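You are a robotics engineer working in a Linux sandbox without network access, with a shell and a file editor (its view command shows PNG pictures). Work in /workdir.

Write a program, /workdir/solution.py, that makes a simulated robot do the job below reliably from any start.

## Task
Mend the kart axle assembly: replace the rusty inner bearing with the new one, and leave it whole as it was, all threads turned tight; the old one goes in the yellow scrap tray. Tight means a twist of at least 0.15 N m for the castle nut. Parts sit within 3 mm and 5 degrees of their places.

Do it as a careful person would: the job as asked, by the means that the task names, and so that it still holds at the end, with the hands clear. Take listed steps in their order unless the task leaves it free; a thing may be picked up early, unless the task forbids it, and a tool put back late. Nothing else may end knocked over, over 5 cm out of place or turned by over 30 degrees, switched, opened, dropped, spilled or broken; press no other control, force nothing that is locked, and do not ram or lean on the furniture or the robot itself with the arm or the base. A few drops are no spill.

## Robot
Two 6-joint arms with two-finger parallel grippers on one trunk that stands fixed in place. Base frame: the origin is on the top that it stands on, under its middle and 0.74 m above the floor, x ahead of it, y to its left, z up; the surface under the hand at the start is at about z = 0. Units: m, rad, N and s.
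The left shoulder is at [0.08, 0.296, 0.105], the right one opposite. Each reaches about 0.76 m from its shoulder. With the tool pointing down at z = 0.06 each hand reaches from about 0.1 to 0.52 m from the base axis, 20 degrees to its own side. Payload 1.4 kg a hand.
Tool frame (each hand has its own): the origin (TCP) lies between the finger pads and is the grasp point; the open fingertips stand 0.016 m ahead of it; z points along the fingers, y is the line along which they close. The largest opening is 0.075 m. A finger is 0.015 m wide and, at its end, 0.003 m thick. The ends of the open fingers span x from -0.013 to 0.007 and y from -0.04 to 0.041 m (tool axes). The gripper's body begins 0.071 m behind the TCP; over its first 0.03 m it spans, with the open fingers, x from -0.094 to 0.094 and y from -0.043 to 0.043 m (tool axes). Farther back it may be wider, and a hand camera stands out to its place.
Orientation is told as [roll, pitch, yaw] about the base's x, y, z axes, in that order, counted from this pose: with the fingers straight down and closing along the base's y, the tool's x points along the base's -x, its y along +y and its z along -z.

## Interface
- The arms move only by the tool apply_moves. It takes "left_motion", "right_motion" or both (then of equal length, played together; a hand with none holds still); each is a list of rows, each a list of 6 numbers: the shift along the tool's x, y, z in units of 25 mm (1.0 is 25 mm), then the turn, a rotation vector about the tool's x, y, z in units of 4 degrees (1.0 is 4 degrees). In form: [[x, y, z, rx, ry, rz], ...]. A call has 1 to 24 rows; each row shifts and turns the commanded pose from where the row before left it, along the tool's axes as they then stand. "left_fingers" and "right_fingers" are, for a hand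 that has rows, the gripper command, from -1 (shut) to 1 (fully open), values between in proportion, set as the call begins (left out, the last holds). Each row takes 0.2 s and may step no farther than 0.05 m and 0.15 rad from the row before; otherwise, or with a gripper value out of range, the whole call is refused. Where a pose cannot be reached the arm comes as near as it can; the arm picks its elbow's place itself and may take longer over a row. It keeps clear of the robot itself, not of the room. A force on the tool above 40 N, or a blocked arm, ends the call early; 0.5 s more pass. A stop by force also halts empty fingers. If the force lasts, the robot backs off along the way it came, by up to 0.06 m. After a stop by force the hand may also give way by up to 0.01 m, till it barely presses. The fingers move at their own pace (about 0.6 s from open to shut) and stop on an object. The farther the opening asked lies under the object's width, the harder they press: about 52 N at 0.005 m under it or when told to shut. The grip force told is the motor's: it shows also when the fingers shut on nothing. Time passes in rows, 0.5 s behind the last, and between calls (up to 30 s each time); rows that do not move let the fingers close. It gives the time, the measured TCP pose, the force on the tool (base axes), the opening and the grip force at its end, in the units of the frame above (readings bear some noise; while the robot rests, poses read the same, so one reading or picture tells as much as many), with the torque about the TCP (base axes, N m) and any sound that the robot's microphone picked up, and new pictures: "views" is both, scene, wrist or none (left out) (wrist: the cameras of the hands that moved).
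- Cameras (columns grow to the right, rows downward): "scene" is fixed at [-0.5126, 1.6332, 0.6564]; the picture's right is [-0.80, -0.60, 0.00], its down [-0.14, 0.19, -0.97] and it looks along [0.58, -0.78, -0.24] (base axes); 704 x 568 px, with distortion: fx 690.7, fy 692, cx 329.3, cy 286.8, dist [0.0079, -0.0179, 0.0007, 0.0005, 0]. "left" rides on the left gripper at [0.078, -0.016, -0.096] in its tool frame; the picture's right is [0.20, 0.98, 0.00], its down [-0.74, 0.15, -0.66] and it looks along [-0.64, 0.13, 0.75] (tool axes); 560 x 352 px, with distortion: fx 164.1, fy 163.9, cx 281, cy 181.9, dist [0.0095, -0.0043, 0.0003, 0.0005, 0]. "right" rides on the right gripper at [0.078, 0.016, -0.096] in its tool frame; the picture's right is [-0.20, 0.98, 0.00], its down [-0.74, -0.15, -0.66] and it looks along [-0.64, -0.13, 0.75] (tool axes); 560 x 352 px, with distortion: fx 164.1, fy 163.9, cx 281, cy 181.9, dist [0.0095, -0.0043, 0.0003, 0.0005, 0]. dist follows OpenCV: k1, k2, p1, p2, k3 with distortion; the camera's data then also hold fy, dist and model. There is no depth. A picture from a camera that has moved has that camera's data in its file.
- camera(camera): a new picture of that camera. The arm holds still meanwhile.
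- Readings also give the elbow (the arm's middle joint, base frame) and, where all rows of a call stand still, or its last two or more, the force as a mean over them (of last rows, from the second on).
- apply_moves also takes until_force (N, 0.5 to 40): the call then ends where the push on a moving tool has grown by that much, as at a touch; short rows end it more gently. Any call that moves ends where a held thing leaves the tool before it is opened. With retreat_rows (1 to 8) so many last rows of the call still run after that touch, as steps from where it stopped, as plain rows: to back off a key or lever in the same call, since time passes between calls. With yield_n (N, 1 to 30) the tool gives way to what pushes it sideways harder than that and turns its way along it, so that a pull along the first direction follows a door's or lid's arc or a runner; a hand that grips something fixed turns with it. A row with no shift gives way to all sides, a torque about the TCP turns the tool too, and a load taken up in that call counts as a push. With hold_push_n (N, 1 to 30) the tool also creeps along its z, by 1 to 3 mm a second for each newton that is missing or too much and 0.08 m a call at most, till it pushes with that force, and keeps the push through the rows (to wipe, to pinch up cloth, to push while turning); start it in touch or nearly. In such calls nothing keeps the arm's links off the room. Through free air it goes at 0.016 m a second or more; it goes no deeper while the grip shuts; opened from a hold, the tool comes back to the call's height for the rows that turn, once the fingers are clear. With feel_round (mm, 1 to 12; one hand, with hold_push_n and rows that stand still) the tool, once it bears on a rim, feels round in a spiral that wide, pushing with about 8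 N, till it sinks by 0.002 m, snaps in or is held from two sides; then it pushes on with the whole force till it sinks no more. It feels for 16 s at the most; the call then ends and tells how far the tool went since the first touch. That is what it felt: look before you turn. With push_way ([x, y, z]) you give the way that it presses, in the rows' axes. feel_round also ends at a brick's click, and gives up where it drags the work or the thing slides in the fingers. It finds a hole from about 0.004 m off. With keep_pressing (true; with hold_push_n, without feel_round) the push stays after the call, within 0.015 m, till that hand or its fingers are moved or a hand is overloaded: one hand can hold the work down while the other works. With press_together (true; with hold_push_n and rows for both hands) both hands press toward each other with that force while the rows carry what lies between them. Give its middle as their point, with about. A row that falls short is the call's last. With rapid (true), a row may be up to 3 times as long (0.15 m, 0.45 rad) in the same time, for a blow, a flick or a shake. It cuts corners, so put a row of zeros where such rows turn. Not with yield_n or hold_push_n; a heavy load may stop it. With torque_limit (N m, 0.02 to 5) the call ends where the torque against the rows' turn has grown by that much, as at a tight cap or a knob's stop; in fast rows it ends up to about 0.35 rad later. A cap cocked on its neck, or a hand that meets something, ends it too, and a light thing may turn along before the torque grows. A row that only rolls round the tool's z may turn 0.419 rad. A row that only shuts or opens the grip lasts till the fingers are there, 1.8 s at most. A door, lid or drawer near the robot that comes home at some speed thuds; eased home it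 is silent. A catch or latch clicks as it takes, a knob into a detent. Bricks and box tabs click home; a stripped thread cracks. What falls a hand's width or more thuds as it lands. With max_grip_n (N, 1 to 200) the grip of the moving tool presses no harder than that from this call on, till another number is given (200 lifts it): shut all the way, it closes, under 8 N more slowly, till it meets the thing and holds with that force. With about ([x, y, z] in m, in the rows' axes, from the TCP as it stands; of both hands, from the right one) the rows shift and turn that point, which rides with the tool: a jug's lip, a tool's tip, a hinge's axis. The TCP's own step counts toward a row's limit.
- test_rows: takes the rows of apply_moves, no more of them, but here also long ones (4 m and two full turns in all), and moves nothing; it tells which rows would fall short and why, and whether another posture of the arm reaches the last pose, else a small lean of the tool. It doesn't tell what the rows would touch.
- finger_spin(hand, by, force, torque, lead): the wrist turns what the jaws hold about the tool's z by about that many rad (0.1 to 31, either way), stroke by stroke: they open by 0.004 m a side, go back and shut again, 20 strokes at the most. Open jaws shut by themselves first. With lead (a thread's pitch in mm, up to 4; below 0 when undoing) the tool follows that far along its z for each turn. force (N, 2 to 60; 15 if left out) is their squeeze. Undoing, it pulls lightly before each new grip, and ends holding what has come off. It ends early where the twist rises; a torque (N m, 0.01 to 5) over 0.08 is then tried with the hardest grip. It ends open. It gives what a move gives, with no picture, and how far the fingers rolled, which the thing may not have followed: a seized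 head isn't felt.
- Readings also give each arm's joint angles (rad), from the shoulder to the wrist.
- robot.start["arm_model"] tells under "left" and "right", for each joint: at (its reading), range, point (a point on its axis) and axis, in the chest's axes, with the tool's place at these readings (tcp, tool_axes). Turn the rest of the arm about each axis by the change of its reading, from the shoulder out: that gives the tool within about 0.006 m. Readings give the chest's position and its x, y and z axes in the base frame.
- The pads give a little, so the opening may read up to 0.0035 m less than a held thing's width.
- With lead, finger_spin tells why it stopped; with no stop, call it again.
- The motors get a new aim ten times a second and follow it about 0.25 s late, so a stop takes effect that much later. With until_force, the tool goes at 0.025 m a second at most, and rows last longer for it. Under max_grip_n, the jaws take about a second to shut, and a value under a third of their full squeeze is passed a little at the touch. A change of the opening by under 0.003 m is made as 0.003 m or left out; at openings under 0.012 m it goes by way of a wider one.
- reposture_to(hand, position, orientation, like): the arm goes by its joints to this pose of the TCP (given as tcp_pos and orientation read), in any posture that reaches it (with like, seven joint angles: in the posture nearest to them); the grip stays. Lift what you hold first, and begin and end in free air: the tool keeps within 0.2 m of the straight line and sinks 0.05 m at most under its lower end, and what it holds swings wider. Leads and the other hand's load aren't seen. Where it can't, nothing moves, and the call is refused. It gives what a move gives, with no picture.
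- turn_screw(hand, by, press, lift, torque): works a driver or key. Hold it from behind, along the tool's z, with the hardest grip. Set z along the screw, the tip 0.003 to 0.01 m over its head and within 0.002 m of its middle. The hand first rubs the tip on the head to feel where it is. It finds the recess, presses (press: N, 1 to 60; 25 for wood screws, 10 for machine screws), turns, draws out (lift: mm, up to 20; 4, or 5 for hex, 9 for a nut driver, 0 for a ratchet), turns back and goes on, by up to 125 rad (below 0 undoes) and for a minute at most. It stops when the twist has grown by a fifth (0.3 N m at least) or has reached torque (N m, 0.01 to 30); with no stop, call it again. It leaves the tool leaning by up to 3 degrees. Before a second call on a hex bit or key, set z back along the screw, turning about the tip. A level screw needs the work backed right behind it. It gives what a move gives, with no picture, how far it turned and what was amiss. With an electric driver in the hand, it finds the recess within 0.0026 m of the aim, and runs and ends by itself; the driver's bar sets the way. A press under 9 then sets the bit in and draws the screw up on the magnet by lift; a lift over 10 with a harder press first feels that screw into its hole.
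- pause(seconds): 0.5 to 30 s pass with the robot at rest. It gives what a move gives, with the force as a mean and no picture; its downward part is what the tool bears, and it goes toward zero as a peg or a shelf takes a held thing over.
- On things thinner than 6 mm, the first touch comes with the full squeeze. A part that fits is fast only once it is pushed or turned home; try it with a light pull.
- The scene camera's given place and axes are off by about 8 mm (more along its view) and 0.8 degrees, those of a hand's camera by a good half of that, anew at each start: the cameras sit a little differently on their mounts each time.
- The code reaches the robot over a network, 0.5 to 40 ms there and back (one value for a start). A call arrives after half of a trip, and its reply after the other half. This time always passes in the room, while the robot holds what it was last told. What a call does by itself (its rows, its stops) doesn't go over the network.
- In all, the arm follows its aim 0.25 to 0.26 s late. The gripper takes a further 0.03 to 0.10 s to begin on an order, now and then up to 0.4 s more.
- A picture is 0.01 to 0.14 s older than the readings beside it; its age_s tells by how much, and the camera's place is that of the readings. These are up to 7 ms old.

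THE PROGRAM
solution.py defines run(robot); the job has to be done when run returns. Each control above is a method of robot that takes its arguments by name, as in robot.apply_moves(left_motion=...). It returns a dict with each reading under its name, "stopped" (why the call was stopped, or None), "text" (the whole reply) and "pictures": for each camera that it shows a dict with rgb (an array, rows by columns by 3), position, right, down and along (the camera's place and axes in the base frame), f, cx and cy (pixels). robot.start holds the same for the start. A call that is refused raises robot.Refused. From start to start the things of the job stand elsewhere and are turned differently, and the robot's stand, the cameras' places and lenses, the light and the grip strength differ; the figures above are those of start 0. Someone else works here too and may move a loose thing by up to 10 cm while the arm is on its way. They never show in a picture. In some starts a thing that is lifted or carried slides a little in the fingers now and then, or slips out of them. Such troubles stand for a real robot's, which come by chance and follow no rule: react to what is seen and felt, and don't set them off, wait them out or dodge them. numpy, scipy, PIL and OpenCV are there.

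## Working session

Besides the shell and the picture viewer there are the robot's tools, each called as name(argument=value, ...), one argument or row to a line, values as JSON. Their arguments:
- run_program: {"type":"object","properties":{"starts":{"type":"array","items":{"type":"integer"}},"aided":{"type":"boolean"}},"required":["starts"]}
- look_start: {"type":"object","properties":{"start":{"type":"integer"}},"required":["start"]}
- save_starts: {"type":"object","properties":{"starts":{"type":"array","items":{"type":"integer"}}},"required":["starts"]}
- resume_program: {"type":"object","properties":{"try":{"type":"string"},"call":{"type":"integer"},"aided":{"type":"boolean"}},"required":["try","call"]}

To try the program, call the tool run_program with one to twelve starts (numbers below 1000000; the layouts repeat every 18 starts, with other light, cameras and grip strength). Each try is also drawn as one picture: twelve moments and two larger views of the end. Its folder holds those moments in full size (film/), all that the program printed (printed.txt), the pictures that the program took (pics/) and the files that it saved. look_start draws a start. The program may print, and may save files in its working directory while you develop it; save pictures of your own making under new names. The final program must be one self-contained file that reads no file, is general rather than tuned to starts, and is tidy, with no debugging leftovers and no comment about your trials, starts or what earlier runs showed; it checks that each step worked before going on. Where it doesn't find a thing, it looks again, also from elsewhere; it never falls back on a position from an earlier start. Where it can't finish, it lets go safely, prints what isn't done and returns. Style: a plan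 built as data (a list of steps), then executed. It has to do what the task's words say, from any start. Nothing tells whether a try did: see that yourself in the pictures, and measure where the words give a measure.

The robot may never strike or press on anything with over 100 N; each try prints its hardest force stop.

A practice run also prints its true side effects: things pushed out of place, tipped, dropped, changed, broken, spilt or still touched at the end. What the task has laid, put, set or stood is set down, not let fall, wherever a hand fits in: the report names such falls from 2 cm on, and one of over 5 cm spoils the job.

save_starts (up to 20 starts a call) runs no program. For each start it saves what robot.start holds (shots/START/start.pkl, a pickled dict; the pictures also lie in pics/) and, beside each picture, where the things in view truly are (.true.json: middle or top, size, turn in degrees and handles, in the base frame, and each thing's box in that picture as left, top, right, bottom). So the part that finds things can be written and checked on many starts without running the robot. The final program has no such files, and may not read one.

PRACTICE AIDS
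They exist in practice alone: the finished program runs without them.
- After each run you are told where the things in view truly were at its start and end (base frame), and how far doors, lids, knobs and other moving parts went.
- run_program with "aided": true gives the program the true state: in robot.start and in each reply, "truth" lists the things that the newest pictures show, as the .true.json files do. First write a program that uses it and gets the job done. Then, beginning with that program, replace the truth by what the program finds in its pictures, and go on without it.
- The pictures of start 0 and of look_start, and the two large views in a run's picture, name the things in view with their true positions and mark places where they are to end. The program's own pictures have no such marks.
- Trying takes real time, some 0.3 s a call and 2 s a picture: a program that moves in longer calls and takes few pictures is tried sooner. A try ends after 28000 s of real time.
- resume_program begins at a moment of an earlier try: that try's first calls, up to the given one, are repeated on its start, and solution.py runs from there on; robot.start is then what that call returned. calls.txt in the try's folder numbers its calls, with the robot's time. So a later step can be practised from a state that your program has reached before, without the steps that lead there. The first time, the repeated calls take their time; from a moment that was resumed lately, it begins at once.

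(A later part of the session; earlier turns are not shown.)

View /workdir/tmp/s.png

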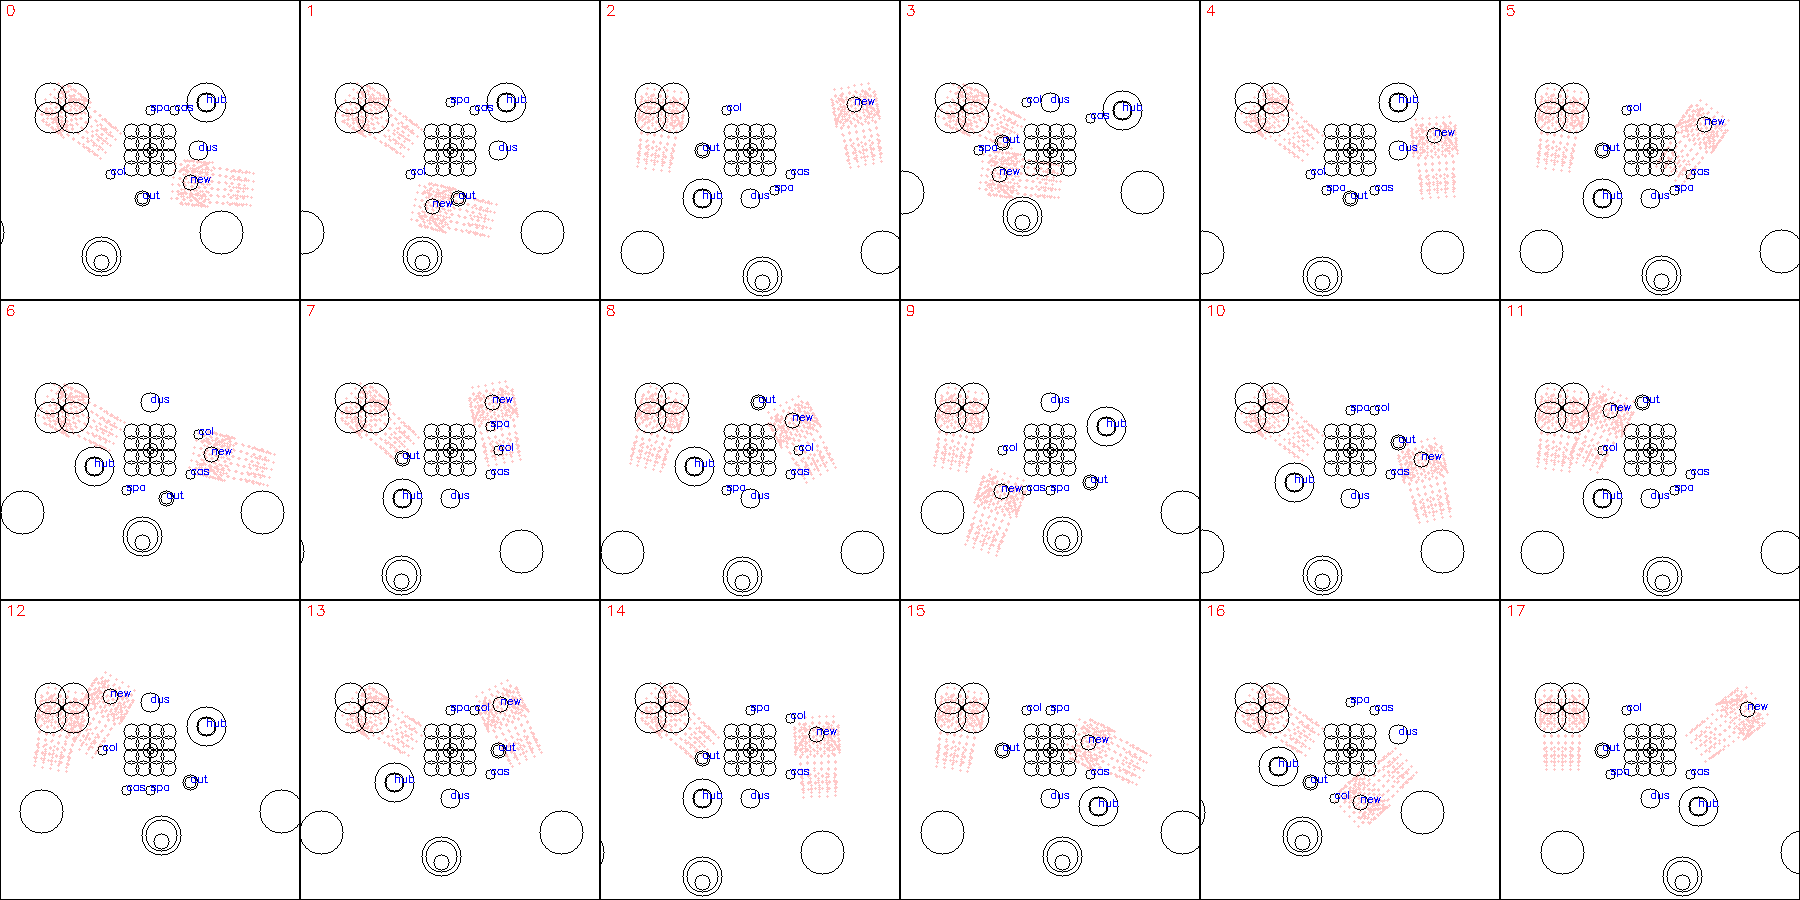

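```bash
cd /workdir && ls dev tmp && cat dev/build.sh && wc -l dev/p*.py dev/dbg.py && cat dev/p1.py
```

```text
dev:
base.py
build.sh
clean.py
dbg.py
e1.py
e10.py
e11.py
e12.py
e2.py
e3.py
e4.py
e5.py
e6.py
e7.py
e8.py
e9.py
fit.py
kit.py
p1.py
p2.py
p2b.py
p2c.py
p3.py
p3_old.py
p4.py
prep.py

tmp:
004_start1.pkl
004_start6.pkl
b1.py
c1.py
c2.py
cal1.py
cal2.py
cal3.py
cal4.py
crop.py
d1.py
d2.py
drift.py
fing.py
fric.py
layouts.pkl
lf.png
lf.py
lib.py
m.py
ov.py
ov0.png
ov1.png
plan.py
r2.py
reach.py
s.png
sheet.py
z.png
z.py
#!/bin/bash
# build.sh [final | STOP_AT]
cd /workdir
cat dev/p1.py dev/p2.py dev/p2b.py dev/p2c.py dev/p3.py dev/p4.py > dev/clean.py
if [ "$1" = final ]; then cp dev/clean.py solution.py; else (cat dev/clean.py; echo; echo "STOP_AT='$1'"; cat dev/dbg.py) > solution.py; fi
python3 -m py_compile solution.py && wc -l dev/clean.py
  276 dev/p1.py
  200 dev/p2.py
   85 dev/p2b.py
   56 dev/p2c.py
  242 dev/p3.py
  124 dev/p3_old.py
  667 dev/p4.py
   13 dev/prep.py
   89 dev/dbg.py
 1752 total
import math
from dataclasses import dataclass
from functools import cached_property
from itertools import product

import cv2
import numpy as np
from scipy.ndimage import gaussian_filter1d, maximum_filter1d
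from scipy.spatial.transform import Rotation

ORIGIN = np.zeros(3)
UP = np.array([0.0, 0.0, 1.0])
FLAT = np.eye(3)[:2]
DOWN = np.diag([-1.0, 1.0, -1.0])
JOINTS = [0, 1, 3, 4, 5, 6]
OPEN = 0.075
TIP = 0.016


class Mishap(Exception):
    """A step went wrong."""


# ---------------------------------------------------------------- geometry

def spin(vector):
    return cv2.Rodrigues(np.asarray(vector, float))[0]


def turn_of(matrix):
    return Rotation.from_matrix(matrix).as_rotvec()


def heading(yaw):
    return np.array([math.cos(yaw), math.sin(yaw), 0.0])


def bearing(vector):
    return math.atan2(vector[1], vector[0])


def circle(radius, z, count):
    angles = np.arange(count) * 2 * math.pi / count
    return np.c_[radius * np.cos(angles), radius * np.sin(angles), np.full(count, z)]


def at(xy, z):
    return np.array([xy[0], xy[1], z])


def unit(vectors):
    return vectors / (np.linalg.norm(vectors, axis=-1, keepdims=True) + 1e-12)


def aim(yaw, lean=0.0):
    """Tool axes with level jaws and the fingers leaning from straight down toward the heading yaw."""
    return spin([0, 0, yaw]) @ spin([0, -lean, 0]) @ DOWN


def attitude(pose):
    """The yaw and the lean of a tool's pose."""
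    yaw = math.atan2(-pose.R[0, 1], pose.R[1, 1])
    return yaw, math.atan2(pose.R[:, 2] @ heading(yaw), -pose.R[2, 2])


def overlap(points, drums, margin):
    """How far points have to rise to clear upright drums (x, y, radius, bottom, top)."""
    drums = np.array(drums)
    near = np.linalg.norm(points[:, None, :2] - drums[:, :2], axis=2) < drums[:, 2] + margin
    return max(0.0, np.max(near * (drums[:, 4] + margin - points[:, 2:])))


class Pose:
    """A rigid transform."""

    def __init__(self, p=(0, 0, 0), R=None):
        self.p = np.array(p, float)
        self.R = np.eye(3) if R is None else R

    def __mul__(self, other):
        return Pose(self.p + self.R @ other.p, self.R @ other.R)

    def __call__(self, points):
        return self.p + np.asarray(points) @ self.R.T

    def inverse(self):
        return Pose(-self.R.T @ self.p, self.R.T)

    def shifted(self, step):
        return Pose(self.p + step, self.R)

    def nudged(self, x):
        return Pose(self.p + x[:3], spin(x[3:6]) @ self.R)

    def minus(self, other):
        return np.r_[self.p - other.p, turn_of(self.R @ other.R.T)]


class Chain:
    """Kinematics of one arm, as its motors read it."""

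    def __init__(self, start, side):
        model, chest = start["arm_model"][side], np.array(start["chest position"])
        self.rest = np.array(model["at"])[JOINTS]
        self.limits = np.array(model["range"])[JOINTS]
        self.points = np.array(model["point"])[JOINTS] + chest
        self.axes = unit(np.array(model["axis"])[JOINTS])
        self.tool = Pose(model["tcp"] + chest, Rotation.from_matrix(np.transpose(model["tool_axes"])).as_matrix())

    def forward(self, q):
        """The tool's pose, and a point and the direction of each joint's axis."""
        frame, points, axes = Pose(), [], []
        for point, axis, angle in zip(self.points, self.axes, q - self.rest):
            points.append(frame(point))
            axes.append(frame.R @ axis)
            R = spin(axis * angle)
            frame = frame * Pose(point - R @ point, R)
        return frame * self.tool, np.array(points), np.array(axes)

    def solve(self, pose):
        """Joint angles for a pose, and the room left to the nearest limit (below 0: out of reach)."""
        flat = pose.p - self.points[0]
        q = np.array([math.atan2(flat[1], flat[0]) * self.axes[0, 2], 0.3, 1.6, 1.1, 1.57, 0.0])
        for _ in range(40):
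            tool, points, axes = self.forward(q)
            error = pose.minus(tool) * [1, 1, 1, 0.3, 0.3, 0.3]
            if np.abs(error).max() < 2e-5:
                room = np.minimum(q - self.limits[:, 0], self.limits[:, 1] - q)
                return q, min(room.min(), q[2] - 0.45)
            jac = np.vstack([np.cross(axes, tool.p - points).T, 0.3 * axes.T])
            step = np.linalg.solve(jac.T @ jac + 1e-5 * np.eye(6), jac.T @ error)
            q = q + step * min(1.0, 0.5 / np.abs(step).max())
        return q, -1.0


# ---------------------------------------------------------------- pictures

# Ranges of the three tones of View.tones.
COLOURS = {"grey": [(-0.25, -0.06), (0.07, 0.28), (-0.7, 2)], "black": [(-0.22, 0.02), (-0.04, 0.25), (-4, -0.35)],
           "red": [(0.22, 2), (-0.06, 0.4), (-4, 0.3)], "blue": [(-2, -0.15), (0.28, 3), (-4, 1)],
           "brass": [(-0.1, 0.36), (-3, -0.25), (-4, 1)], "rust": [(0.08, 1), (-0.7, -0.02), (-4, -0.5)],
           "yellow": [(-0.1, 0.3), (-3, -0.42), (-4, 1)], "wood": [(-0.06, 0.09), (-0.14, 0.07), (-1.0, 0.6)]}


class View:
    """A picture with its lens and the pose of its camera."""

    def __init__(self, picture):
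        self.image = np.asarray(picture["rgb"], np.float32)
        axes = np.transpose([picture["right"], picture["down"], picture["along"]])
        self.given = Pose(picture["position"], Rotation.from_matrix(axes).as_matrix())
        self.pose = self.given
        self.K = np.array([[picture["f"], 0, picture["cx"]], [0, picture.get("fy", picture["f"]), picture["cy"]], [0, 0, 1.0]])
        self.dist = np.array(picture.get("dist", np.zeros(5)), float)
        self.blocked = np.zeros(self.image.shape[:2], np.uint8)
        self.known_slopes = {}

    @cached_property
    def tones(self):
        """Per pixel the logarithms of red over green, blue over green and green, each less that of the table."""
        red, green, blue = np.moveaxis(np.log(cv2.GaussianBlur(self.image, (0, 0), 0.6) + 8), -1, 0)
        tones = np.dstack([red - green, blue - green, green])
        wood = (red - blue > 0.1) & (red - blue < 0.7) & (np.abs(red + blue - 2 * green) < 0.2) & (green > np.median(green) - 0.3)
        return tones - np.median(tones[wood | ~wood.any()], axis=0)

    def coloured(self, colour):
        """The mask of one of the COLOURS."""
        low, high = np.transpose(COLOURS[colour])
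        return (((self.tones > low) & (self.tones < high)).all(2) & (self.blocked == 0)).astype(np.float32)

    def slopes(self, weights):
        """Products of the tones' slopes (uu, uv, vv), summed with these weights."""
        if weights not in self.known_slopes:
            du, dv = np.gradient(self.tones * np.float32(weights), axis=(1, 0))
            self.known_slopes[weights] = np.dstack([(du * du).sum(2), (du * dv).sum(2), (dv * dv).sum(2)])
        return self.known_slopes[weights]

    def project(self, points, pose=None):
        pose = pose or self.pose
        local = (np.asarray(points) - pose.p) @ pose.R
        x, y = np.moveaxis(local[..., :2] / np.maximum(local[..., 2:], 1e-3), -1, 0)
        k1, k2, p1, p2, k3 = self.dist
        r2 = np.minimum(x * x + y * y, 5.0)
        gain = 1 + r2 * (k1 + r2 * (k2 + r2 * k3))
        u = x * gain + 2 * p1 * x * y + p2 * (r2 + 2 * x * x)
        v = y * gain + p1 * (r2 + 2 * y * y) + 2 * p2 * x * y
        return np.stack([u * self.K[0, 0] + self.K[0, 2], v * self.K[1, 1] + self.K[1, 2]], -1)

    def rays(self, pixels):
        flat = cv2.undistortPoints(np.asarray(pixels, float).reshape(-1, 1, 2), self.K, self.dist).reshape(-1, 2)
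        return unit(np.c_[flat, np.ones(len(flat))] @ self.pose.R.T)

    def on_level(self, pixels, z):
        rays = self.rays(pixels)
        return self.pose.p + rays * ((z - self.pose.p[2]) / np.minimum(rays[:, 2], -1e-3))[:, None]

    def sample(self, image, pixels):
        grid = np.asarray(pixels, np.float32)
        return cv2.remap(image, grid[..., 0], grid[..., 1], cv2.INTER_LINEAR, borderMode=cv2.BORDER_REPLICATE)

    def shows(self, pixels):
        """Which pixels lie in the picture and are not covered by the hand or its load."""
        size = np.array(self.image.shape[1::-1])
        u, v = np.moveaxis(np.clip(np.round(pixels), 0, size - 1).astype(int), -1, 0)
        return ((pixels > 3) & (pixels < size - 4)).all(-1) & (self.blocked[v, u] == 0)

    def block(self, points, pose=None, margin=3):
        """Marks the outline of a convex body as covered."""
        hull = cv2.convexHull(np.clip(self.project(points, pose), -2000, 2000).round().astype(np.int32))
        cv2.fillConvexPoly(self.blocked, hull, 1)
        cv2.polylines(self.blocked, [hull], True, 1, 2 * margin)

    def normals(self, points, tangents, pose=None):
        pixels = self.project(points, pose)
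        along = unit(self.project(points + tangents * 1e-4, pose) - pixels)
        return pixels, along[..., ::-1] * [1, -1]

    def edges(self, points, tangents, colours, reach, pose=None):
        """Seeks each model point's edge along its normal; colours weigh the change (all zero: any change)."""
        pixels, normals = self.normals(points, tangents, pose)
        steps = np.arange(-reach - 3, reach + 3.01, 0.5)
        line = pixels[:, None] + normals[:, None] * steps[:, None]
        along = normals[:, None, ::-1] * [1, -1]
        profile = sum(self.sample(self.image, line + k * along) for k in (-1, 0, 1)) / 3
        slope = 2 * gaussian_filter1d(profile, 1.4, axis=1, order=1)
        colours = np.broadcast_to(colours, (len(points), 3))
        change = np.where(colours.any(1)[:, None], (slope * colours[:, None]).sum(2), np.linalg.norm(slope, axis=2) / 1.7)
        peak = (change[:, 6:-6] * np.exp(-0.5 * (steps[6:-6] / reach) ** 2)).argmax(1) + 6
        row = np.arange(len(points))
        for _ in range(2):
            peak += (change[row, peak + 1] > change[row, peak]).astype(int) - (change[row, peak - 1] > change[row, peak])
        before, top, after = change[row, peak - 1], change[row, peak], change[row, peak + 1]
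        offset = steps[peak] + 0.25 * (before - after) / np.minimum(before - 2 * top + after, -1e-6)
        strength = top * ((top >= before) & (top >= after) & self.shows(pixels))
        return pixels + normals * np.clip(offset, -reach - 2, reach + 2)[:, None], normals, strength

    def best_shift(self, points, tangents, colours, reach, pose=None, blur=2.0):
        """The shift of the whole outline, in pixels, that lays it best on the picture's edges."""
        pixels, normals = self.normals(points, tangents, pose)
        smooth = cv2.GaussianBlur(self.image, (0, 0), blur)
        slopes = [np.pad(g * (self.blocked == 0)[..., None], ((2 * reach,) * 2, (2 * reach,) * 2, (0, 0)))
                  for g in np.gradient(smooth, axis=(1, 0))]
        score = np.zeros((2 * reach + 1,) * 2)
        for (u, v), normal, colour in zip(pixels.round().astype(int) + reach, normals, np.broadcast_to(colours, (len(points), 3))):
            du, dv = (s[max(v, 0):v + 2 * reach + 1, max(u, 0):u + 2 * reach + 1] for s in slopes)
            if min(u, v) >= 0 and du.shape[:2] == score.shape:
                score += np.clip((du * normal[0] + dv * normal[1]) @ colour, -5, 6)
        return np.array(np.unravel_index(score.argmax(), score.shape))[::-1] - reach


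def hidden(eye, points, drums, pad=0.002):
    """Which points lie behind one of the drums."""
    result = np.zeros(len(points), bool)
    sight = eye - points
    rise = np.where(np.abs(sight[:, 2]) < 1e-9, 1e-9, sight[:, 2])
    for x, y, radius, bottom, top in drums:
        a, b = (bottom - pad - points[:, 2]) / rise, (top + pad - points[:, 2]) / rise
        first, last = np.maximum(np.minimum(a, b), 0), np.minimum(np.maximum(a, b), 1)
        offset = points[:, :2] - [x, y]
        nearest = -(offset * sight[:, :2]).sum(1) / ((sight[:, :2] ** 2).sum(1) + 1e-12)
        nearest = np.clip(nearest, first, np.maximum(first, last))
        result |= (last > first) & (np.linalg.norm(offset + sight[:, :2] * nearest[:, None], axis=1) < radius + pad)
    return result


def settle(misfit, x, spread, width, rounds=4):
    """Robust least squares of pixel misfits, with a prior on x about zero (spread: its covariance)."""
    prior = np.linalg.inv(spread)
    for _ in range(rounds):
        residual = misfit(x)
        jac = np.transpose([(misfit(x + 1e-5 * step) - residual) / 1e-5 for step in np.eye(len(x))]).reshape(-1, len(x))
        weight = 1 / (1 + (residual / width) ** 2) / max(width, 0.5) ** 2
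        information, pull = jac.T @ (jac * weight[:, None]), -jac.T @ (weight * residual)
        goal = information @ x + pull
        x = np.linalg.solve(information + prior, goal)
    return x, information, goal
```

```bash
cd /workdir && cat dev/p2.py dev/p2b.py
```

```text
# ---------------------------------------------------------------- known shapes

PLATE_HALF, PLATE_BOTTOM, PLATE_TOP = 0.0614, 0.0027, 0.0073
FLANGE_RADIUS, FLANGE_BOTTOM, FLANGE_TOP = 0.05, 0.0466, 0.0497
TO_WOOD, FROM_RED, TO_LIGHT, ANY = (1, 0, -0.5), (-1, 1.25, 0), (0.34, 0.33, 0.33), (0, 0, 0)

# A finger's corners in tool axes, y counted outward from its pad.
FINGER = np.array([[-0.0599, 0.0032, -0.045], [-0.0066, 0, 0.0144], [0.0065, 0, 0.016], [0.0065, 0.0026, 0.016],
                   [0.0065, 0.0074, -0.0107], [0.0065, 0.0206, -0.042], [0.0065, 0.003, -0.062], [0.0065, 0.026, -0.062],
                   [-0.06, 0.024, -0.062]])
FINGER_EDGES = [(0, 1, 14), (1, 2, 2), (2, 3, 1), (3, 4, 8), (4, 5, 10)]
PALM = np.mgrid[-0.07:0.011:2j, -0.075:0.075:2j, -0.1:-0.054:2j].reshape(3, -1).T
RAIL = np.mgrid[-0.06:0.011:5j, -0.055:0.055:7j, -0.07:-0.058:2j].reshape(3, -1).T
BODY = np.mgrid[-0.094:0.094:11j, -0.043:0.043:6j, -0.1:-0.071:2j].reshape(3, -1).T
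CAMERA = np.mgrid[0.06:0.1:3j, -0.04:0.04:5j, -0.13:-0.085:3j].reshape(3, -1).T


def finger(sign, width):
    return (FINGER + [0, width / 2, 0]) * [1, sign, 1]


def grasp(point, tips, yaw, lean):
    """The tool's pose with its pads over a point and the fingertips at a height."""
    rise = TIP * math.cos(lean) + 0.0065 * math.sin(lean)
    return Pose(at(point, tips + rise) - heading(yaw) * (0.013 * math.sin(lean) - 0.002), aim(yaw, lean))


def hand_points(pose, width):
    """Points all over the gripper."""
    edges = [np.linspace(*finger(sign, width)[[a, b]], 7) for sign in (-1, 1) for a, b in ((0, 1), (2, 6), (3, 5), (5, 7), (7, 8))]
    return pose(np.vstack(edges + [RAIL, BODY, CAMERA]))


def finger_outline(width, eye):
    points, tangents = [], []
    for sign in (-1, 1):
        corners = finger(sign, width)
        inner_face_seen = sign * eye[1] < width / 2 - 0.005
        for a, b, count in FINGER_EDGES[0 if inner_face_seen else 2:]:
            points += [corners[a] + (corners[b] - corners[a]) * u for u in np.linspace(0, 1, count + 2)[1:-1]]
            tangents += [sign * unit(corners[b] - corners[a])] * count
    return np.array(points), np.array(tangents)


def stand_outline(eye, turn, drums, with_flange):
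    """The visible outline of the base plate and, while the hub is on, of its flange."""
    points, tangents = [], []
    for side in range(4):
        out, along = heading(turn + side * math.pi / 2), heading(turn + (side + 1) * math.pi / 2)
        z = PLATE_BOTTOM if eye @ out > PLATE_HALF else PLATE_TOP
        points += [(out + along * u) * PLATE_HALF + UP * z for u in np.linspace(-0.92, 0.92, 24)]
        tangents += [-along] * 24
    colours = [TO_WOOD] * len(points)
    seen = ~hidden(eye, np.array(points), drums, 0.004)
    if with_flange:
        ring = [heading(a) for a in np.linspace(0, 2 * math.pi, 60, endpoint=False)]
        rim = [out * FLANGE_RADIUS + UP * (FLANGE_BOTTOM if eye @ out > FLANGE_RADIUS else FLANGE_TOP) for out in ring]
        seen = np.r_[seen, ~hidden(eye, np.array(rim), [d for d in drums if d[2] < 0.04])]
        points, tangents, colours = points + rim, tangents + [np.cross(out, UP) for out in ring], colours + [FROM_RED] * 60
    return np.array(points)[seen], np.array(tangents)[seen], np.array(colours)[seen]


# ---------------------------------------------------------------- calibration

class Calibration:
    """Where an arm truly is in the frame of the axle's base plate, learnt from its camera's pictures.

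    The unknowns are joint offsets, the camera's seat, the arm's foot, the tool's seat, sag, and the play of the first joint.
    """

    OFFSET, SEAT, FOOT, TOOL, SAG, PLAY = slice(0, 6), slice(6, 12), slice(12, 18), slice(18, 21), slice(21, 24), 24
    SPREAD = np.r_[[0.04] * 6, [0.006] * 3, [0.007] * 3, 0.025, 0.025, 0.012, 0.008, 0.008, 0.05, [0.0015] * 3, [0.02, 0.03, 0.02], 0.0005]
    MEAN = np.r_[np.zeros(21), 0.006, 0.018, 0.0, -0.0021]
    LOOSE = np.radians([0.08, 0.05, 0.05, 0.06, 0.08, 0.1])

    def __init__(self, chain, origin):
        self.chain, self.origin = chain, Pose(origin)
        self.x = self.MEAN.copy()
        self.covariance = np.diag(self.SPREAD ** 2)
        self.seat_fit = np.zeros((6, 6)), np.zeros(6)
        self.sightings = []

    def frames(self, q, play, x=None, slack=0.0):
        """The map from the read tool pose to the true one, and the joints' true axes."""
        x = self.x if x is None else x
        read, points, _ = self.chain.forward(q)
        lever = (read.p - 0.1 * read.R[:, 2] - points[1:4])[:, :2] @ unit((points[3] - points[0])[:2])
        angles = q + x[self.OFFSET] + slack
        angles[1:4] += x[self.SAG] * (lever - [0.25, 0.25, 0.0]) / 0.25
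        angles[0] += x[self.PLAY] * play
        true, points, axes = self.chain.forward(angles)
        foot = self.origin * Pose(self.chain.points[0] + x[self.FOOT][:3], spin(x[self.FOOT][3:])) * Pose(-self.chain.points[0])
        return foot * true * Pose(x[self.TOOL]) * read.inverse(), foot(points), axes @ foot.R.T

    def seat(self, given, x=None):
        """The camera's true pose in tool axes."""
        return given.nudged((self.x if x is None else x)[self.SEAT])

    def camera(self, shot, x=None):
        """The camera's pose for a picture and how it moves with each joint."""
        mapping, points, axes = self.frames(shot["q"], shot["play"], x)
        pose = mapping * shot["tool"] * self.seat(shot["seat"], x)
        return pose, np.vstack([np.cross(axes, pose.p - points).T, axes.T])

    def linearised(self, shot):
        pose, by_joint = self.camera(shot)
        by_x = np.transpose([self.camera(shot, self.x + 1e-5 * step)[0].minus(pose) / 1e-5 for step in np.eye(len(self.x))])
        return pose, by_x, by_joint

    def expect(self, shot):
        pose, by_x, by_joint = self.linearised(shot)
        return pose, by_x @ self.covariance @ by_x.T + (by_joint * self.LOOSE ** 2) @ by_joint.T

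    def learn(self, shot=None):
        """Takes in a measured camera pose; returns the joint slack that this picture alone calls for."""
        if shot:
            self.sightings.append(shot)
        slack = np.zeros(6)
        early = len(self.sightings) <= 8
        for _ in range(2 if early else 1):
            information = np.diag(self.SPREAD ** -2.0)
            goal = information @ self.MEAN
            information[self.SEAT, self.SEAT] += self.seat_fit[0]
            goal[self.SEAT] += self.seat_fit[1]
            for seen in self.sightings:
                if early or "terms" not in seen:
                    pose, by_x, by_joint = self.linearised(seen)
                    loose = (by_joint * self.LOOSE ** 2) @ by_joint.T
                    damp = np.linalg.inv(np.eye(6) + seen["information"] @ loose)
                    pull = damp @ (seen["goal"] - seen["information"] @ (pose.minus(seen["about"]) - by_x @ self.x))
                    seen["terms"] = by_x, by_joint, damp @ seen["information"], pull
                by_x, _, weight, pull = seen["terms"]
                information += by_x.T @ weight @ by_x
                goal += by_x.T @ pull
            self.covariance = np.linalg.inv(information)
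            self.x = self.covariance @ goal
        if shot:
            by_x, by_joint, weight, pull = shot["terms"]
            slack = self.LOOSE ** 2 * (by_joint.T @ (pull - weight @ by_x @ self.x))
        return slack


def without_last(information, goal, spread):
    """Drops the last unknown, the blur's widening of edges, from a fit."""
    share = information[:-1, -1] / (information[-1, -1] + spread ** -2)
    return information[:-1, :-1] - np.outer(share, information[-1, :-1]), goal[:-1] - share * goal[-1]


def fit_seat(shots):
    """Fits the camera's seat to the fingers' outline in pictures (view, given seat, opening)."""
    view, given, width = shots[0]
    spread = np.diag(np.r_[Calibration.SPREAD[Calibration.SEAT], 0.2] ** 2)
    best = None
    for depth in (-0.01, 0.0, 0.01):
        pose = given.shifted(given.R[:, 2] * depth)
        shift = view.best_shift(*finger_outline(width, pose.p), np.array(TO_LIGHT), 24, pose)
        x = np.r_[pose.p - given.p - given.R[:, :2] @ shift * 0.115 / view.K[0, 0], np.zeros(4)]
        for reach in (6, 4, 3, 2, 2):
            found = []
            for picture, seat, opening in shots:
                points, tangents = finger_outline(opening, seat.p + x[:3])
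                pixels, normals, strength = picture.edges(points, tangents, TO_LIGHT, reach, seat.nudged(x))
                found.append((picture, seat, points[strength > 4], pixels[strength > 4], normals[strength > 4], len(points)))

            def misfit(x):
                return np.concatenate([((v.project(p, s.nudged(x)) - m) * n).sum(1) + 0.25 + x[6] for v, s, p, m, n, _ in found])

            x, information, goal = settle(misfit, x, spread, 0.2 * reach)
        share = (np.abs(misfit(x)) < 0.6).sum() / sum(f[-1] for f in found)
        if best is None or share > best[0]:
            best = share, without_last(information, goal, 0.2)
    return best


def fit_stand(view, expected, spread, outline):
    """Fits the camera's pose to the base plate; gives the share of the outline that was found, and the fit."""
    x = np.zeros(7)
    jac = np.transpose([(view.project(UP * 0.02, expected.nudged(1e-5 * s)) - view.project(UP * 0.02, expected)) / 1e-5 for s in np.eye(6)])
    doubt = math.sqrt(np.trace(jac @ spread @ jac.T))
    if doubt > 2 and len(outline(expected.p)[0]):
        shift = view.best_shift(*outline(expected.p), int(min(50, 6 + 3 * doubt)), expected)
        x[:6] = spread @ jac.T @ np.linalg.solve(jac @ spread @ jac.T, shift)
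    prior = np.diag(np.r_[np.full(3, 0.0005), np.full(3, 0.001), 0.15] ** 2)
    prior[:6, :6] += spread
    for reach in (8, 5, 3, 2, 2) if doubt > 2 else (4, 2, 2):
        pose = expected.nudged(x)
        points, tangents, colours = outline(pose.p)
        count = view.shows(view.project(points, pose)).sum() if len(points) else 0
        if count < 20:
            return 0.0, None
        pixels, normals, strength = view.edges(points, tangents, colours, reach, pose)
        points, pixels, normals = (a[strength > 3.5] for a in (points, pixels, normals))

        def misfit(x):
            return ((view.project(points, expected.nudged(x)) - pixels) * normals).sum(1) + 0.25 + x[6]

        x, information, goal = settle(misfit, x, prior, 0.18 * reach)
    return (np.abs(misfit(x)) < 0.6).sum() / count, without_last(information, goal, 0.15)


# ---------------------------------------------------------------- the parts

@dataclass(eq=False)
class Part:
    """A round part. Lengths are in m, heights count from its bottom."""

    name: str
    steps: list     # (radius, bottom, top) of each step of its outside
    rings: list     # radii of further circles on its top
    colour: str
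    patch: tuple    # (radius, height) of a circle that shows this colour
    seat: float     # height of its bottom on the axle
    hold: float     # height of the fingertips that hold it
    width: float    # what the opening reads then
    gap: float      # opening with which the fingers come and go
    lean: float = 0.3
    weights: tuple = (1, 1, 0.8)    # of the tones whose edges outline it

    @property
    def radius(self):
        return max(step[0] for step in self.steps)

    @property
    def height(self):
        return self.steps[-1][2]

    def drums(self, p):
        return [(p[0], p[1], radius, p[2] + bottom, p[2] + top) for radius, bottom, top in self.steps]

    def outline(self, eye):
        """Points and tangents of the edges that show from an eye in the part's own frame."""
        points, tangents = [], []
        for radius, z in [(s[0], z) for s in self.steps for z in s[1:]] + [(r, self.height) for r in self.rings]:
            out = circle(1.0, 0.0, int(12 + 1000 * radius))
            points.append(out * radius + UP * z)
            tangents.append(np.cross(UP, out))
        for radius, bottom, top in self.steps:
            for sign in (-1, 1):
                angle = bearing(eye) + sign * math.acos(min(1.0, radius / math.hypot(*eye[:2])))
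                z = np.arange(bottom + 0.002, top - 0.001, 0.004)
                points.append(heading(angle) * radius + z[:, None] * UP)
                tangents.append(np.tile(UP, (len(z), 1)))
        points, tangents = np.vstack(points), np.vstack(tangents)
        seen = ~hidden(eye, points, self.drums((0, 0, 0)), -0.0004)
        return points[seen], tangents[seen]


CAP = Part("dust cap", [(0.0253, 0, 0.047)], [], "grey", (0.014, 0.049), 0.085, 0.018, 0.0503, OPEN, weights=(2, 2, 0.8))
NUT = Part("castle nut", [(0.0127, 0, 0.0138)], [], "brass", (0.008, 0.008), 0.111, 0.002, 0.023, 0.04, weights=(1, 2, 0.2))
COLLAR = Part("collar", [(0.0127, 0, 0.009)], [0.008], "black", (0.0103, 0.009), 0.101, 0.001, 0.024, 0.04)
OUTER = Part("outer bearing", [(0.0162, 0, 0.008), (0.02, 0.008, 0.016)], [0.016, 0.0107, 0.0076], "black", (0.0133, 0.016), 0.085, 0.009, 0.038, 0.054)
HUB = Part("hub", [(0.05, 0.0086, 0.0117), (0.026, 0.0117, 0.047), (0.023, 0.047, 0.055)], [0.017], "red", (0.045, 0.012), 0.038, 0.034, 0.0506, 0.062)
SPACER = Part("spacer", [(0.0126, 0, 0.0365)], [0.0102], "brass", (0.006, 0.018), 0.048, 0.021, 0.0239, 0.04)
OLD = Part("rusty bearing", [(0.021, 0, 0.012)], [0.019, 0.0127, 0.0102], "rust", (0.019, 0.007), 0.036, 0.0025, 0.04, 0.056, 0.5)
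NEW = Part("new bearing", [(0.021, 0, 0.012)], [0.0188, 0.0124], "blue", (0.0156, 0.012), 0.036, 0.001, 0.04, 0.056, 0.5)


def agreement(view, part, pose, shifts, softness, covers=()):
    """How well the picture's edges agree with a part's outline at a pose, for each of several shifts (1 at best)."""
    points, tangents = part.outline(pose.inverse()(view.pose.p))
    points, tangents = pose(points), tangents @ pose.R.T
    pixels, normals = view.normals(points, tangents)
    keep = view.shows(pixels) & ~hidden(view.pose.p, points, covers, 0.001)
    if keep.sum() < max(12, 0.3 * len(keep)):
        return np.zeros(len(shifts))
    xx, xy, yy = np.moveaxis(view.sample(view.slopes(part.weights), view.project(points[keep] + shifts[:, None])), -1, 0)
    u, v = normals[keep].T
    across = xx * u * u + 2 * xy * u * v + yy * v * v
    return ((2 * across - xx - yy) / np.sqrt((xx + yy + 1e-6) * (xx + yy + softness ** 2))).mean(1)


def lattice(reach, step, *axes):
    """Shifts on a grid along some axes."""
    line = np.arange(-round(reach / step), round(reach / step) + 1) * step
    return np.stack(np.meshgrid(*[line] * len(axes)), -1).reshape(-1, len(axes)) @ np.array(axes, float)


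def fit_part(view, part, pose, reach, axes, covers=()):
    """Shifts a part along some axes to where the picture shows it; gives its pose and the agreement there."""
    for span, step, softness in ((reach, 0.001, 0.04), (0.0015, 0.00025, 0.15)):
        shifts = lattice(span, step, *axes)
        pose = pose.shifted(shifts[agreement(view, part, pose, shifts, softness, covers).argmax()])
    return pose, agreement(view, part, pose, np.zeros((1, 3)), 0.04, covers)[0]
```

```bash
cd /workdir && cat dev/p2c.py dev/p3.py
```

```text
# ---------------------------------------------------------------- finding things

TRAY_AREA, TRAY_FLOOR, TRAY_TOP = 0.012, 0.004, 0.028
CELL = 0.002
PLAN_VIEW = lattice(0.45, CELL, *FLAT).reshape(451, 451, 3)


def from_above(view, colour, z, covers=()):
    """A level grid about the camera, and where on it the picture shows a colour."""
    points = PLAN_VIEW + at(view.pose.p, z)
    pixels = view.project(points)
    mask = view.sample(view.coloured(colour), pixels) * view.shows(pixels)
    mask[mask > 0] *= ~hidden(view.pose.p, points[mask > 0], covers, 0.004)
    return points, mask


def candidates(view, part, bottom, covers=()):
    """Places where a part's colour shows in a patch of its size, best first."""
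    points, mask = from_above(view, part.colour, bottom + part.patch[1], covers)
    size = round((1.6 * part.radius + 0.005) / CELL)
    distance = np.hypot(*np.mgrid[-size - 1:size + 2, -size - 1:size + 2])
    inner, outer = (np.maximum(0, 1 - np.abs(distance - radius)) for radius in (part.patch[0] / CELL, size))
    share = cv2.filter2D(mask, -1, inner / inner.sum() - outer / outer.sum())
    share[(np.linalg.norm(points - view.pose.p, axis=2) > 0.5) | (np.linalg.norm(points, axis=2) > 0.45)] = 0
    peaks = []
    while len(peaks) < 5 and share.max() > 0.22:
        row, column = np.unravel_index(share.argmax(), share.shape)
        peaks.append(at(points[row, column], 0.0))
        cv2.circle(share, (int(column), int(row)), size // 2, 0, -1)
    return peaks


def find_part(view, part, covers, hint=None):
    """Where a part stands on the table, if the picture shows it; places near the hint count for more."""
    best, found, mask = 0.5, None, view.coloured(part.colour)
    for guess in candidates(view, part, 0.0, covers) + ([] if hint is None else [hint]):
        pose, score = fit_part(view, part, Pose(guess), 0.012, FLAT, covers)
        if hint is not None:
            score += 0.1 - np.linalg.norm(pose.p - hint)
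        if score > best and view.sample(mask, view.project(pose(circle(*part.patch, 16)))[None]).mean() > 0.2:
            best, found = score, pose.p
    return found


def find_tray(view, covers):
    """The share of the yellow tray that the picture shows, and the corners of that piece."""
    points, mask = from_above(view, "yellow", 0.016, covers)
    mask = np.uint8((mask > 0.5) & (np.linalg.norm(points, axis=2) < 0.45))
    count, labels, stats, _ = cv2.connectedComponentsWithStats(cv2.morphologyEx(mask, cv2.MORPH_CLOSE, np.ones((5, 5))))
    if count < 2:
        return 0.0, None
    patch = points[labels == 1 + stats[1:, cv2.CC_STAT_AREA].argmax()]
    corners = cv2.boxPoints(cv2.minAreaRect(np.float32(patch[:, :2])))
    return len(patch) * CELL ** 2 / TRAY_AREA, np.c_[corners, np.zeros(4)]


# ---------------------------------------------------------------- one hand

BIAS_LIMIT = np.array([0.012, 0.012, 0.025, 0.07, 0.07, 0.07])


@dataclass
class Load:
    """A part between the fingers."""

    part: Part
    offset: np.ndarray  # of the middle of its bottom, in tool axes
    lean: float

    def tool(self, point, yaw):
        """The tool's pose that stands the part upright on a point."""
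        axes = aim(yaw, self.lean)
        return Pose(point - axes @ self.offset, axes)

    def points(self, pose):
        rings = [circle(radius, z, 20) for radius in (self.part.radius, self.part.radius / 2) for z in (0.0, self.part.height)]
        return pose(self.offset) + np.vstack(rings)


class Hand:
    """Moves one arm to true poses in the frame of the axle's base plate."""

    def __init__(self, robot, side):
        self.robot, self.side, self.reply = robot, side, robot.start
        self.inward = 1 if side == "right" else -1
        self.chain = Chain(robot.start, side)
        self.q = np.array(self.reading("joint angles"))[JOINTS]
        self.command, self.bias = self.read_pose(), np.zeros(6)
        self.given_seat = self.command.inverse() * View(robot.start["pictures"][side]).given
        self.load, self.snapped = None, False
        self.forget(ORIGIN)

    def forget(self, origin):
        """Begins the calibration anew, with the robot's origin about at this place."""
        self.calibration = Calibration(self.chain, origin)
        self.play, self.slack = 0.0, np.zeros(6)
        self.seat_known = self.calibrated = False

    # Where it is and where it can go

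    def reading(self, name):
        return self.reply[f"{self.side}_{name}"]

    @property
    def width(self):
        return self.reading("gripper_width")

    def read_pose(self):
        return Pose(self.reading("tcp_pos"), Rotation.from_euler("xyz", self.reading("orientation")).as_matrix() @ DOWN)

    def correction(self, q):
        return self.calibration.frames(q, self.play, slack=self.slack)[0]

    def pose(self):
        return self.correction(self.q) * self.read_pose()

    def lag(self):
        """How far the tool is above its command; it presses down with about 0.85 N for each mm."""
        return self.read_pose().p[2] - self.command.p[2]

    def foot(self):
        return at(self.calibration.frames(self.q, 0.0)[1][0], 0.0)

    def radial(self, point):
        return bearing(point - self.foot())

    def polar(self, pose):
        """A pose as distance and bearing from the arm's foot, height, yaw from that bearing, and lean."""
        yaw, lean = attitude(pose)
        radial = self.radial(pose.p)
        return np.array([math.hypot(*(pose.p - self.foot())[:2]), radial, pose.p[2], math.remainder(yaw - radial, math.tau), lean])

    def posed(self, distance, radial, z, turn, lean):
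        return Pose(at(self.foot() + distance * heading(radial), z), aim(radial + turn, lean))

    def as_read(self, pose):
        """What the motors read when the tool truly is at a pose, and the room that the joints then have."""
        q = self.q
        for _ in range(3):
            read = self.correction(q).inverse() * pose
            q, room = self.chain.solve(read)
            if room == -1.0:
                break
        return read, room

    def reaches(self, *poses):
        return all(self.as_read(pose)[1] >= 0.04 for pose in poses)

    def stretched(self, pose):
        """The pose with as much more lean as the arm needs to reach it."""
        yaw, lean = attitude(pose)
        return next(filter(self.reaches, (Pose(pose.p, aim(yaw, lean + more)) for more in np.arange(0, 0.5, 0.05))), pose)

    def is_allowed(self, *poses):
        """Whether the robot would go through these poses without coming too near itself."""
        reads = [self.command] + [self.as_read(pose)[0] for pose in poses]
        steps = [before.inverse() * after for before, after in zip(reads, reads[1:])]
        rows = [np.r_[step.p / 0.025, np.degrees(turn_of(step.R)) / 4].tolist() for step in steps]
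        return "fall short" not in self.robot.test_rows(**{f"{self.side}_motion": rows})["text"]

    def bulk(self, pose, width):
        points = hand_points(pose, width)
        return np.vstack([points, self.load.points(pose)]) if self.load else points

    # Moving

    def call(self, control, **arguments):
        self.reply = {**self.reply, **getattr(self.robot, control)(**arguments)}
        q = np.array(self.reading("joint angles"))[JOINTS]
        self.play = float(np.clip(self.play + (q[0] - self.q[0]) / 0.002, -1, 1))
        self.slack = self.slack * math.exp(-np.abs(q - self.q).max() / 0.3)
        self.q = q
        self.snapped |= any(line.startswith("heard") and "snap" in line for line in self.reply["text"].splitlines())
        return self.reply

    def rows_to(self, goal, step):
        """Rows from the commanded pose to a goal; they lie on the robot's grid of 0.1 mm and 0.01 degrees."""
        start, rows = self.command, []
        whole = turn_of(start.R.T @ goal.R)
        count = max(1, math.ceil(np.linalg.norm(goal.p - start.p) / step), math.ceil(np.linalg.norm(whole) / min(5 * step, 0.147)))
        for share in np.arange(1, count + 1) / count:
            shift = np.round((start.p + share * (goal.p - start.p) - self.command.p) @ self.command.R, 4)
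            turn = np.round(np.degrees(turn_of(self.command.R.T @ start.R @ spin(share * whole))), 2)
            self.command = self.command * Pose(shift, spin(np.radians(turn)))
            rows.append(np.r_[shift / 0.025, turn / 4].tolist())
        return rows

    def play_rows(self, rows, opening=None, **options):
        """Runs rows; tells whether they ran to their end."""
        if opening is not None:
            options[f"{self.side}_fingers"] = float(np.clip(2 * opening / OPEN - 1, -1, 1))
        for first in range(0, len(rows), 24):
            reply = self.call("apply_moves", **{f"{self.side}_motion": rows[first:first + 24]}, **options)
            cut_short = reply["stopped"] or "out of reach" in reply["text"]
            if cut_short:
                self.command = self.read_pose()
            if self.load and self.width < self.load.part.width / 2:
                self.command = self.read_pose()
                raise Mishap(f"the {self.load.part.name} slipped out of the fingers")
            if cut_short:
                return False
        return True

    def move(self, *poses, step=0.03, **options):
        goals = [self.as_read(pose)[0].nudged(self.bias) for pose in poses]
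        return self.play_rows([row for goal in goals for row in self.rows_to(goal, step)], **options)

    def trim(self, pose, tolerance=0.0006, tries=8):
        """Works off what friction and sag leave between the tool and the pose that it was sent to."""
        for _ in range(tries):
            error = pose.minus(self.pose())
            if np.linalg.norm(error[:3]) < tolerance and np.linalg.norm(error[3:]) < 15 * tolerance:
                break
            self.bias = np.clip(self.bias + 0.8 * error, -BIAS_LIMIT, BIAS_LIMIT)
            self.move(pose, step=0.01)

    def go(self, pose, tolerance=0.0006, tries=8):
        if not self.move(pose, step=0.01):
            raise Mishap("the arm was stopped")
        self.trim(pose, tolerance, tries)

    def lower(self, goal, press=0.008):
        """Sinks to a pose in short legs, or till it presses on something or snaps home; gives the height that is left."""
        left = asked = self.pose().p[2] - goal.p[2]
        self.snapped = False
        while left > 0.0005:
            leg = min(0.006, left + 0.001)
            asked -= leg
            moved = self.move(goal.shifted(UP * asked), step=0.0035)
            error = goal.minus(self.pose())
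            sunk, left = left + error[2], -error[2]
            self.bias[:2] = np.clip(self.bias[:2] + 0.5 * error[:2], -0.007, 0.007)
            if not moved or self.snapped or (self.lag() > press and sunk < leg / 2):
                self.bias[2] = 0.0
                self.move(goal.shifted(UP * left))
                return left
        self.bias[2] += asked
        return left

    def rise(self, height, step=0.015):
        self.play_rows(self.rows_to(self.as_read(self.pose().shifted(UP * height))[0].nudged(self.bias), step))

    def set_fingers(self, opening):
        self.play_rows([[0.0] * 6], opening=opening, max_grip_n=200)

    def take(self, part, point):
        """Shuts the fingers on a part that stands on a point."""
        self.set_fingers(0.0)
        if not -0.002 < self.width - part.width < 0.004:
            self.set_fingers(part.gap)
            raise Mishap(f"the fingers missed the {part.name}")
        self.load = Load(part, self.pose().inverse()(point) * [1, 0, 1], attitude(self.pose())[1])

    def let_go(self):
        gap, self.load = self.load.part.gap, None
        self.set_fingers(gap)

    # Seeing

    def picture(self):
        """A picture with the camera's expected pose, and the hand and its load masked out."""
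        view = View(self.call("camera", camera=self.side)["pictures"][self.side])
        view.shot = {"q": self.q, "play": self.play, "seat": self.given_seat, "tool": view.given * self.given_seat.inverse()}
        self.place(view)
        for body in (finger(-1, self.width), finger(1, self.width), PALM):
            view.block(body, self.calibration.seat(self.given_seat))
        if self.load:
            view.block(self.load.points(self.pose()))
        return view

    def place(self, view):
        view.pose = self.correction(self.q) * view.shot["tool"] * self.calibration.seat(self.given_seat)

    def learn_seat(self):
        """Finds how the camera sits on the hand from the fingers' outline."""
        shots = []
        for opening in (OPEN, 0.025, 0.05):
            self.set_fingers(opening)
            view = self.picture()
            view.blocked[:] = 0
            shots.append((view, self.given_seat, self.width))
        self.set_fingers(OPEN)
        share, fit = fit_seat(shots)
        self.seat_known = share > 0.5
        if self.seat_known:
            self.calibration.seat_fit = fit
            self.calibration.learn()

    def sight(self, view, outline):
        """Corrects the calibration and the view's pose by the base plate; tells whether that was seen."""
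        expected, spread = self.calibration.expect(view.shot)
        share, fit = fit_stand(view, expected, spread, outline)
        if share > 0.6:
            self.slack = self.calibration.learn(dict(view.shot, about=expected, information=fit[0], goal=fit[1]))
            self.place(view)
        return share > 0.6
```

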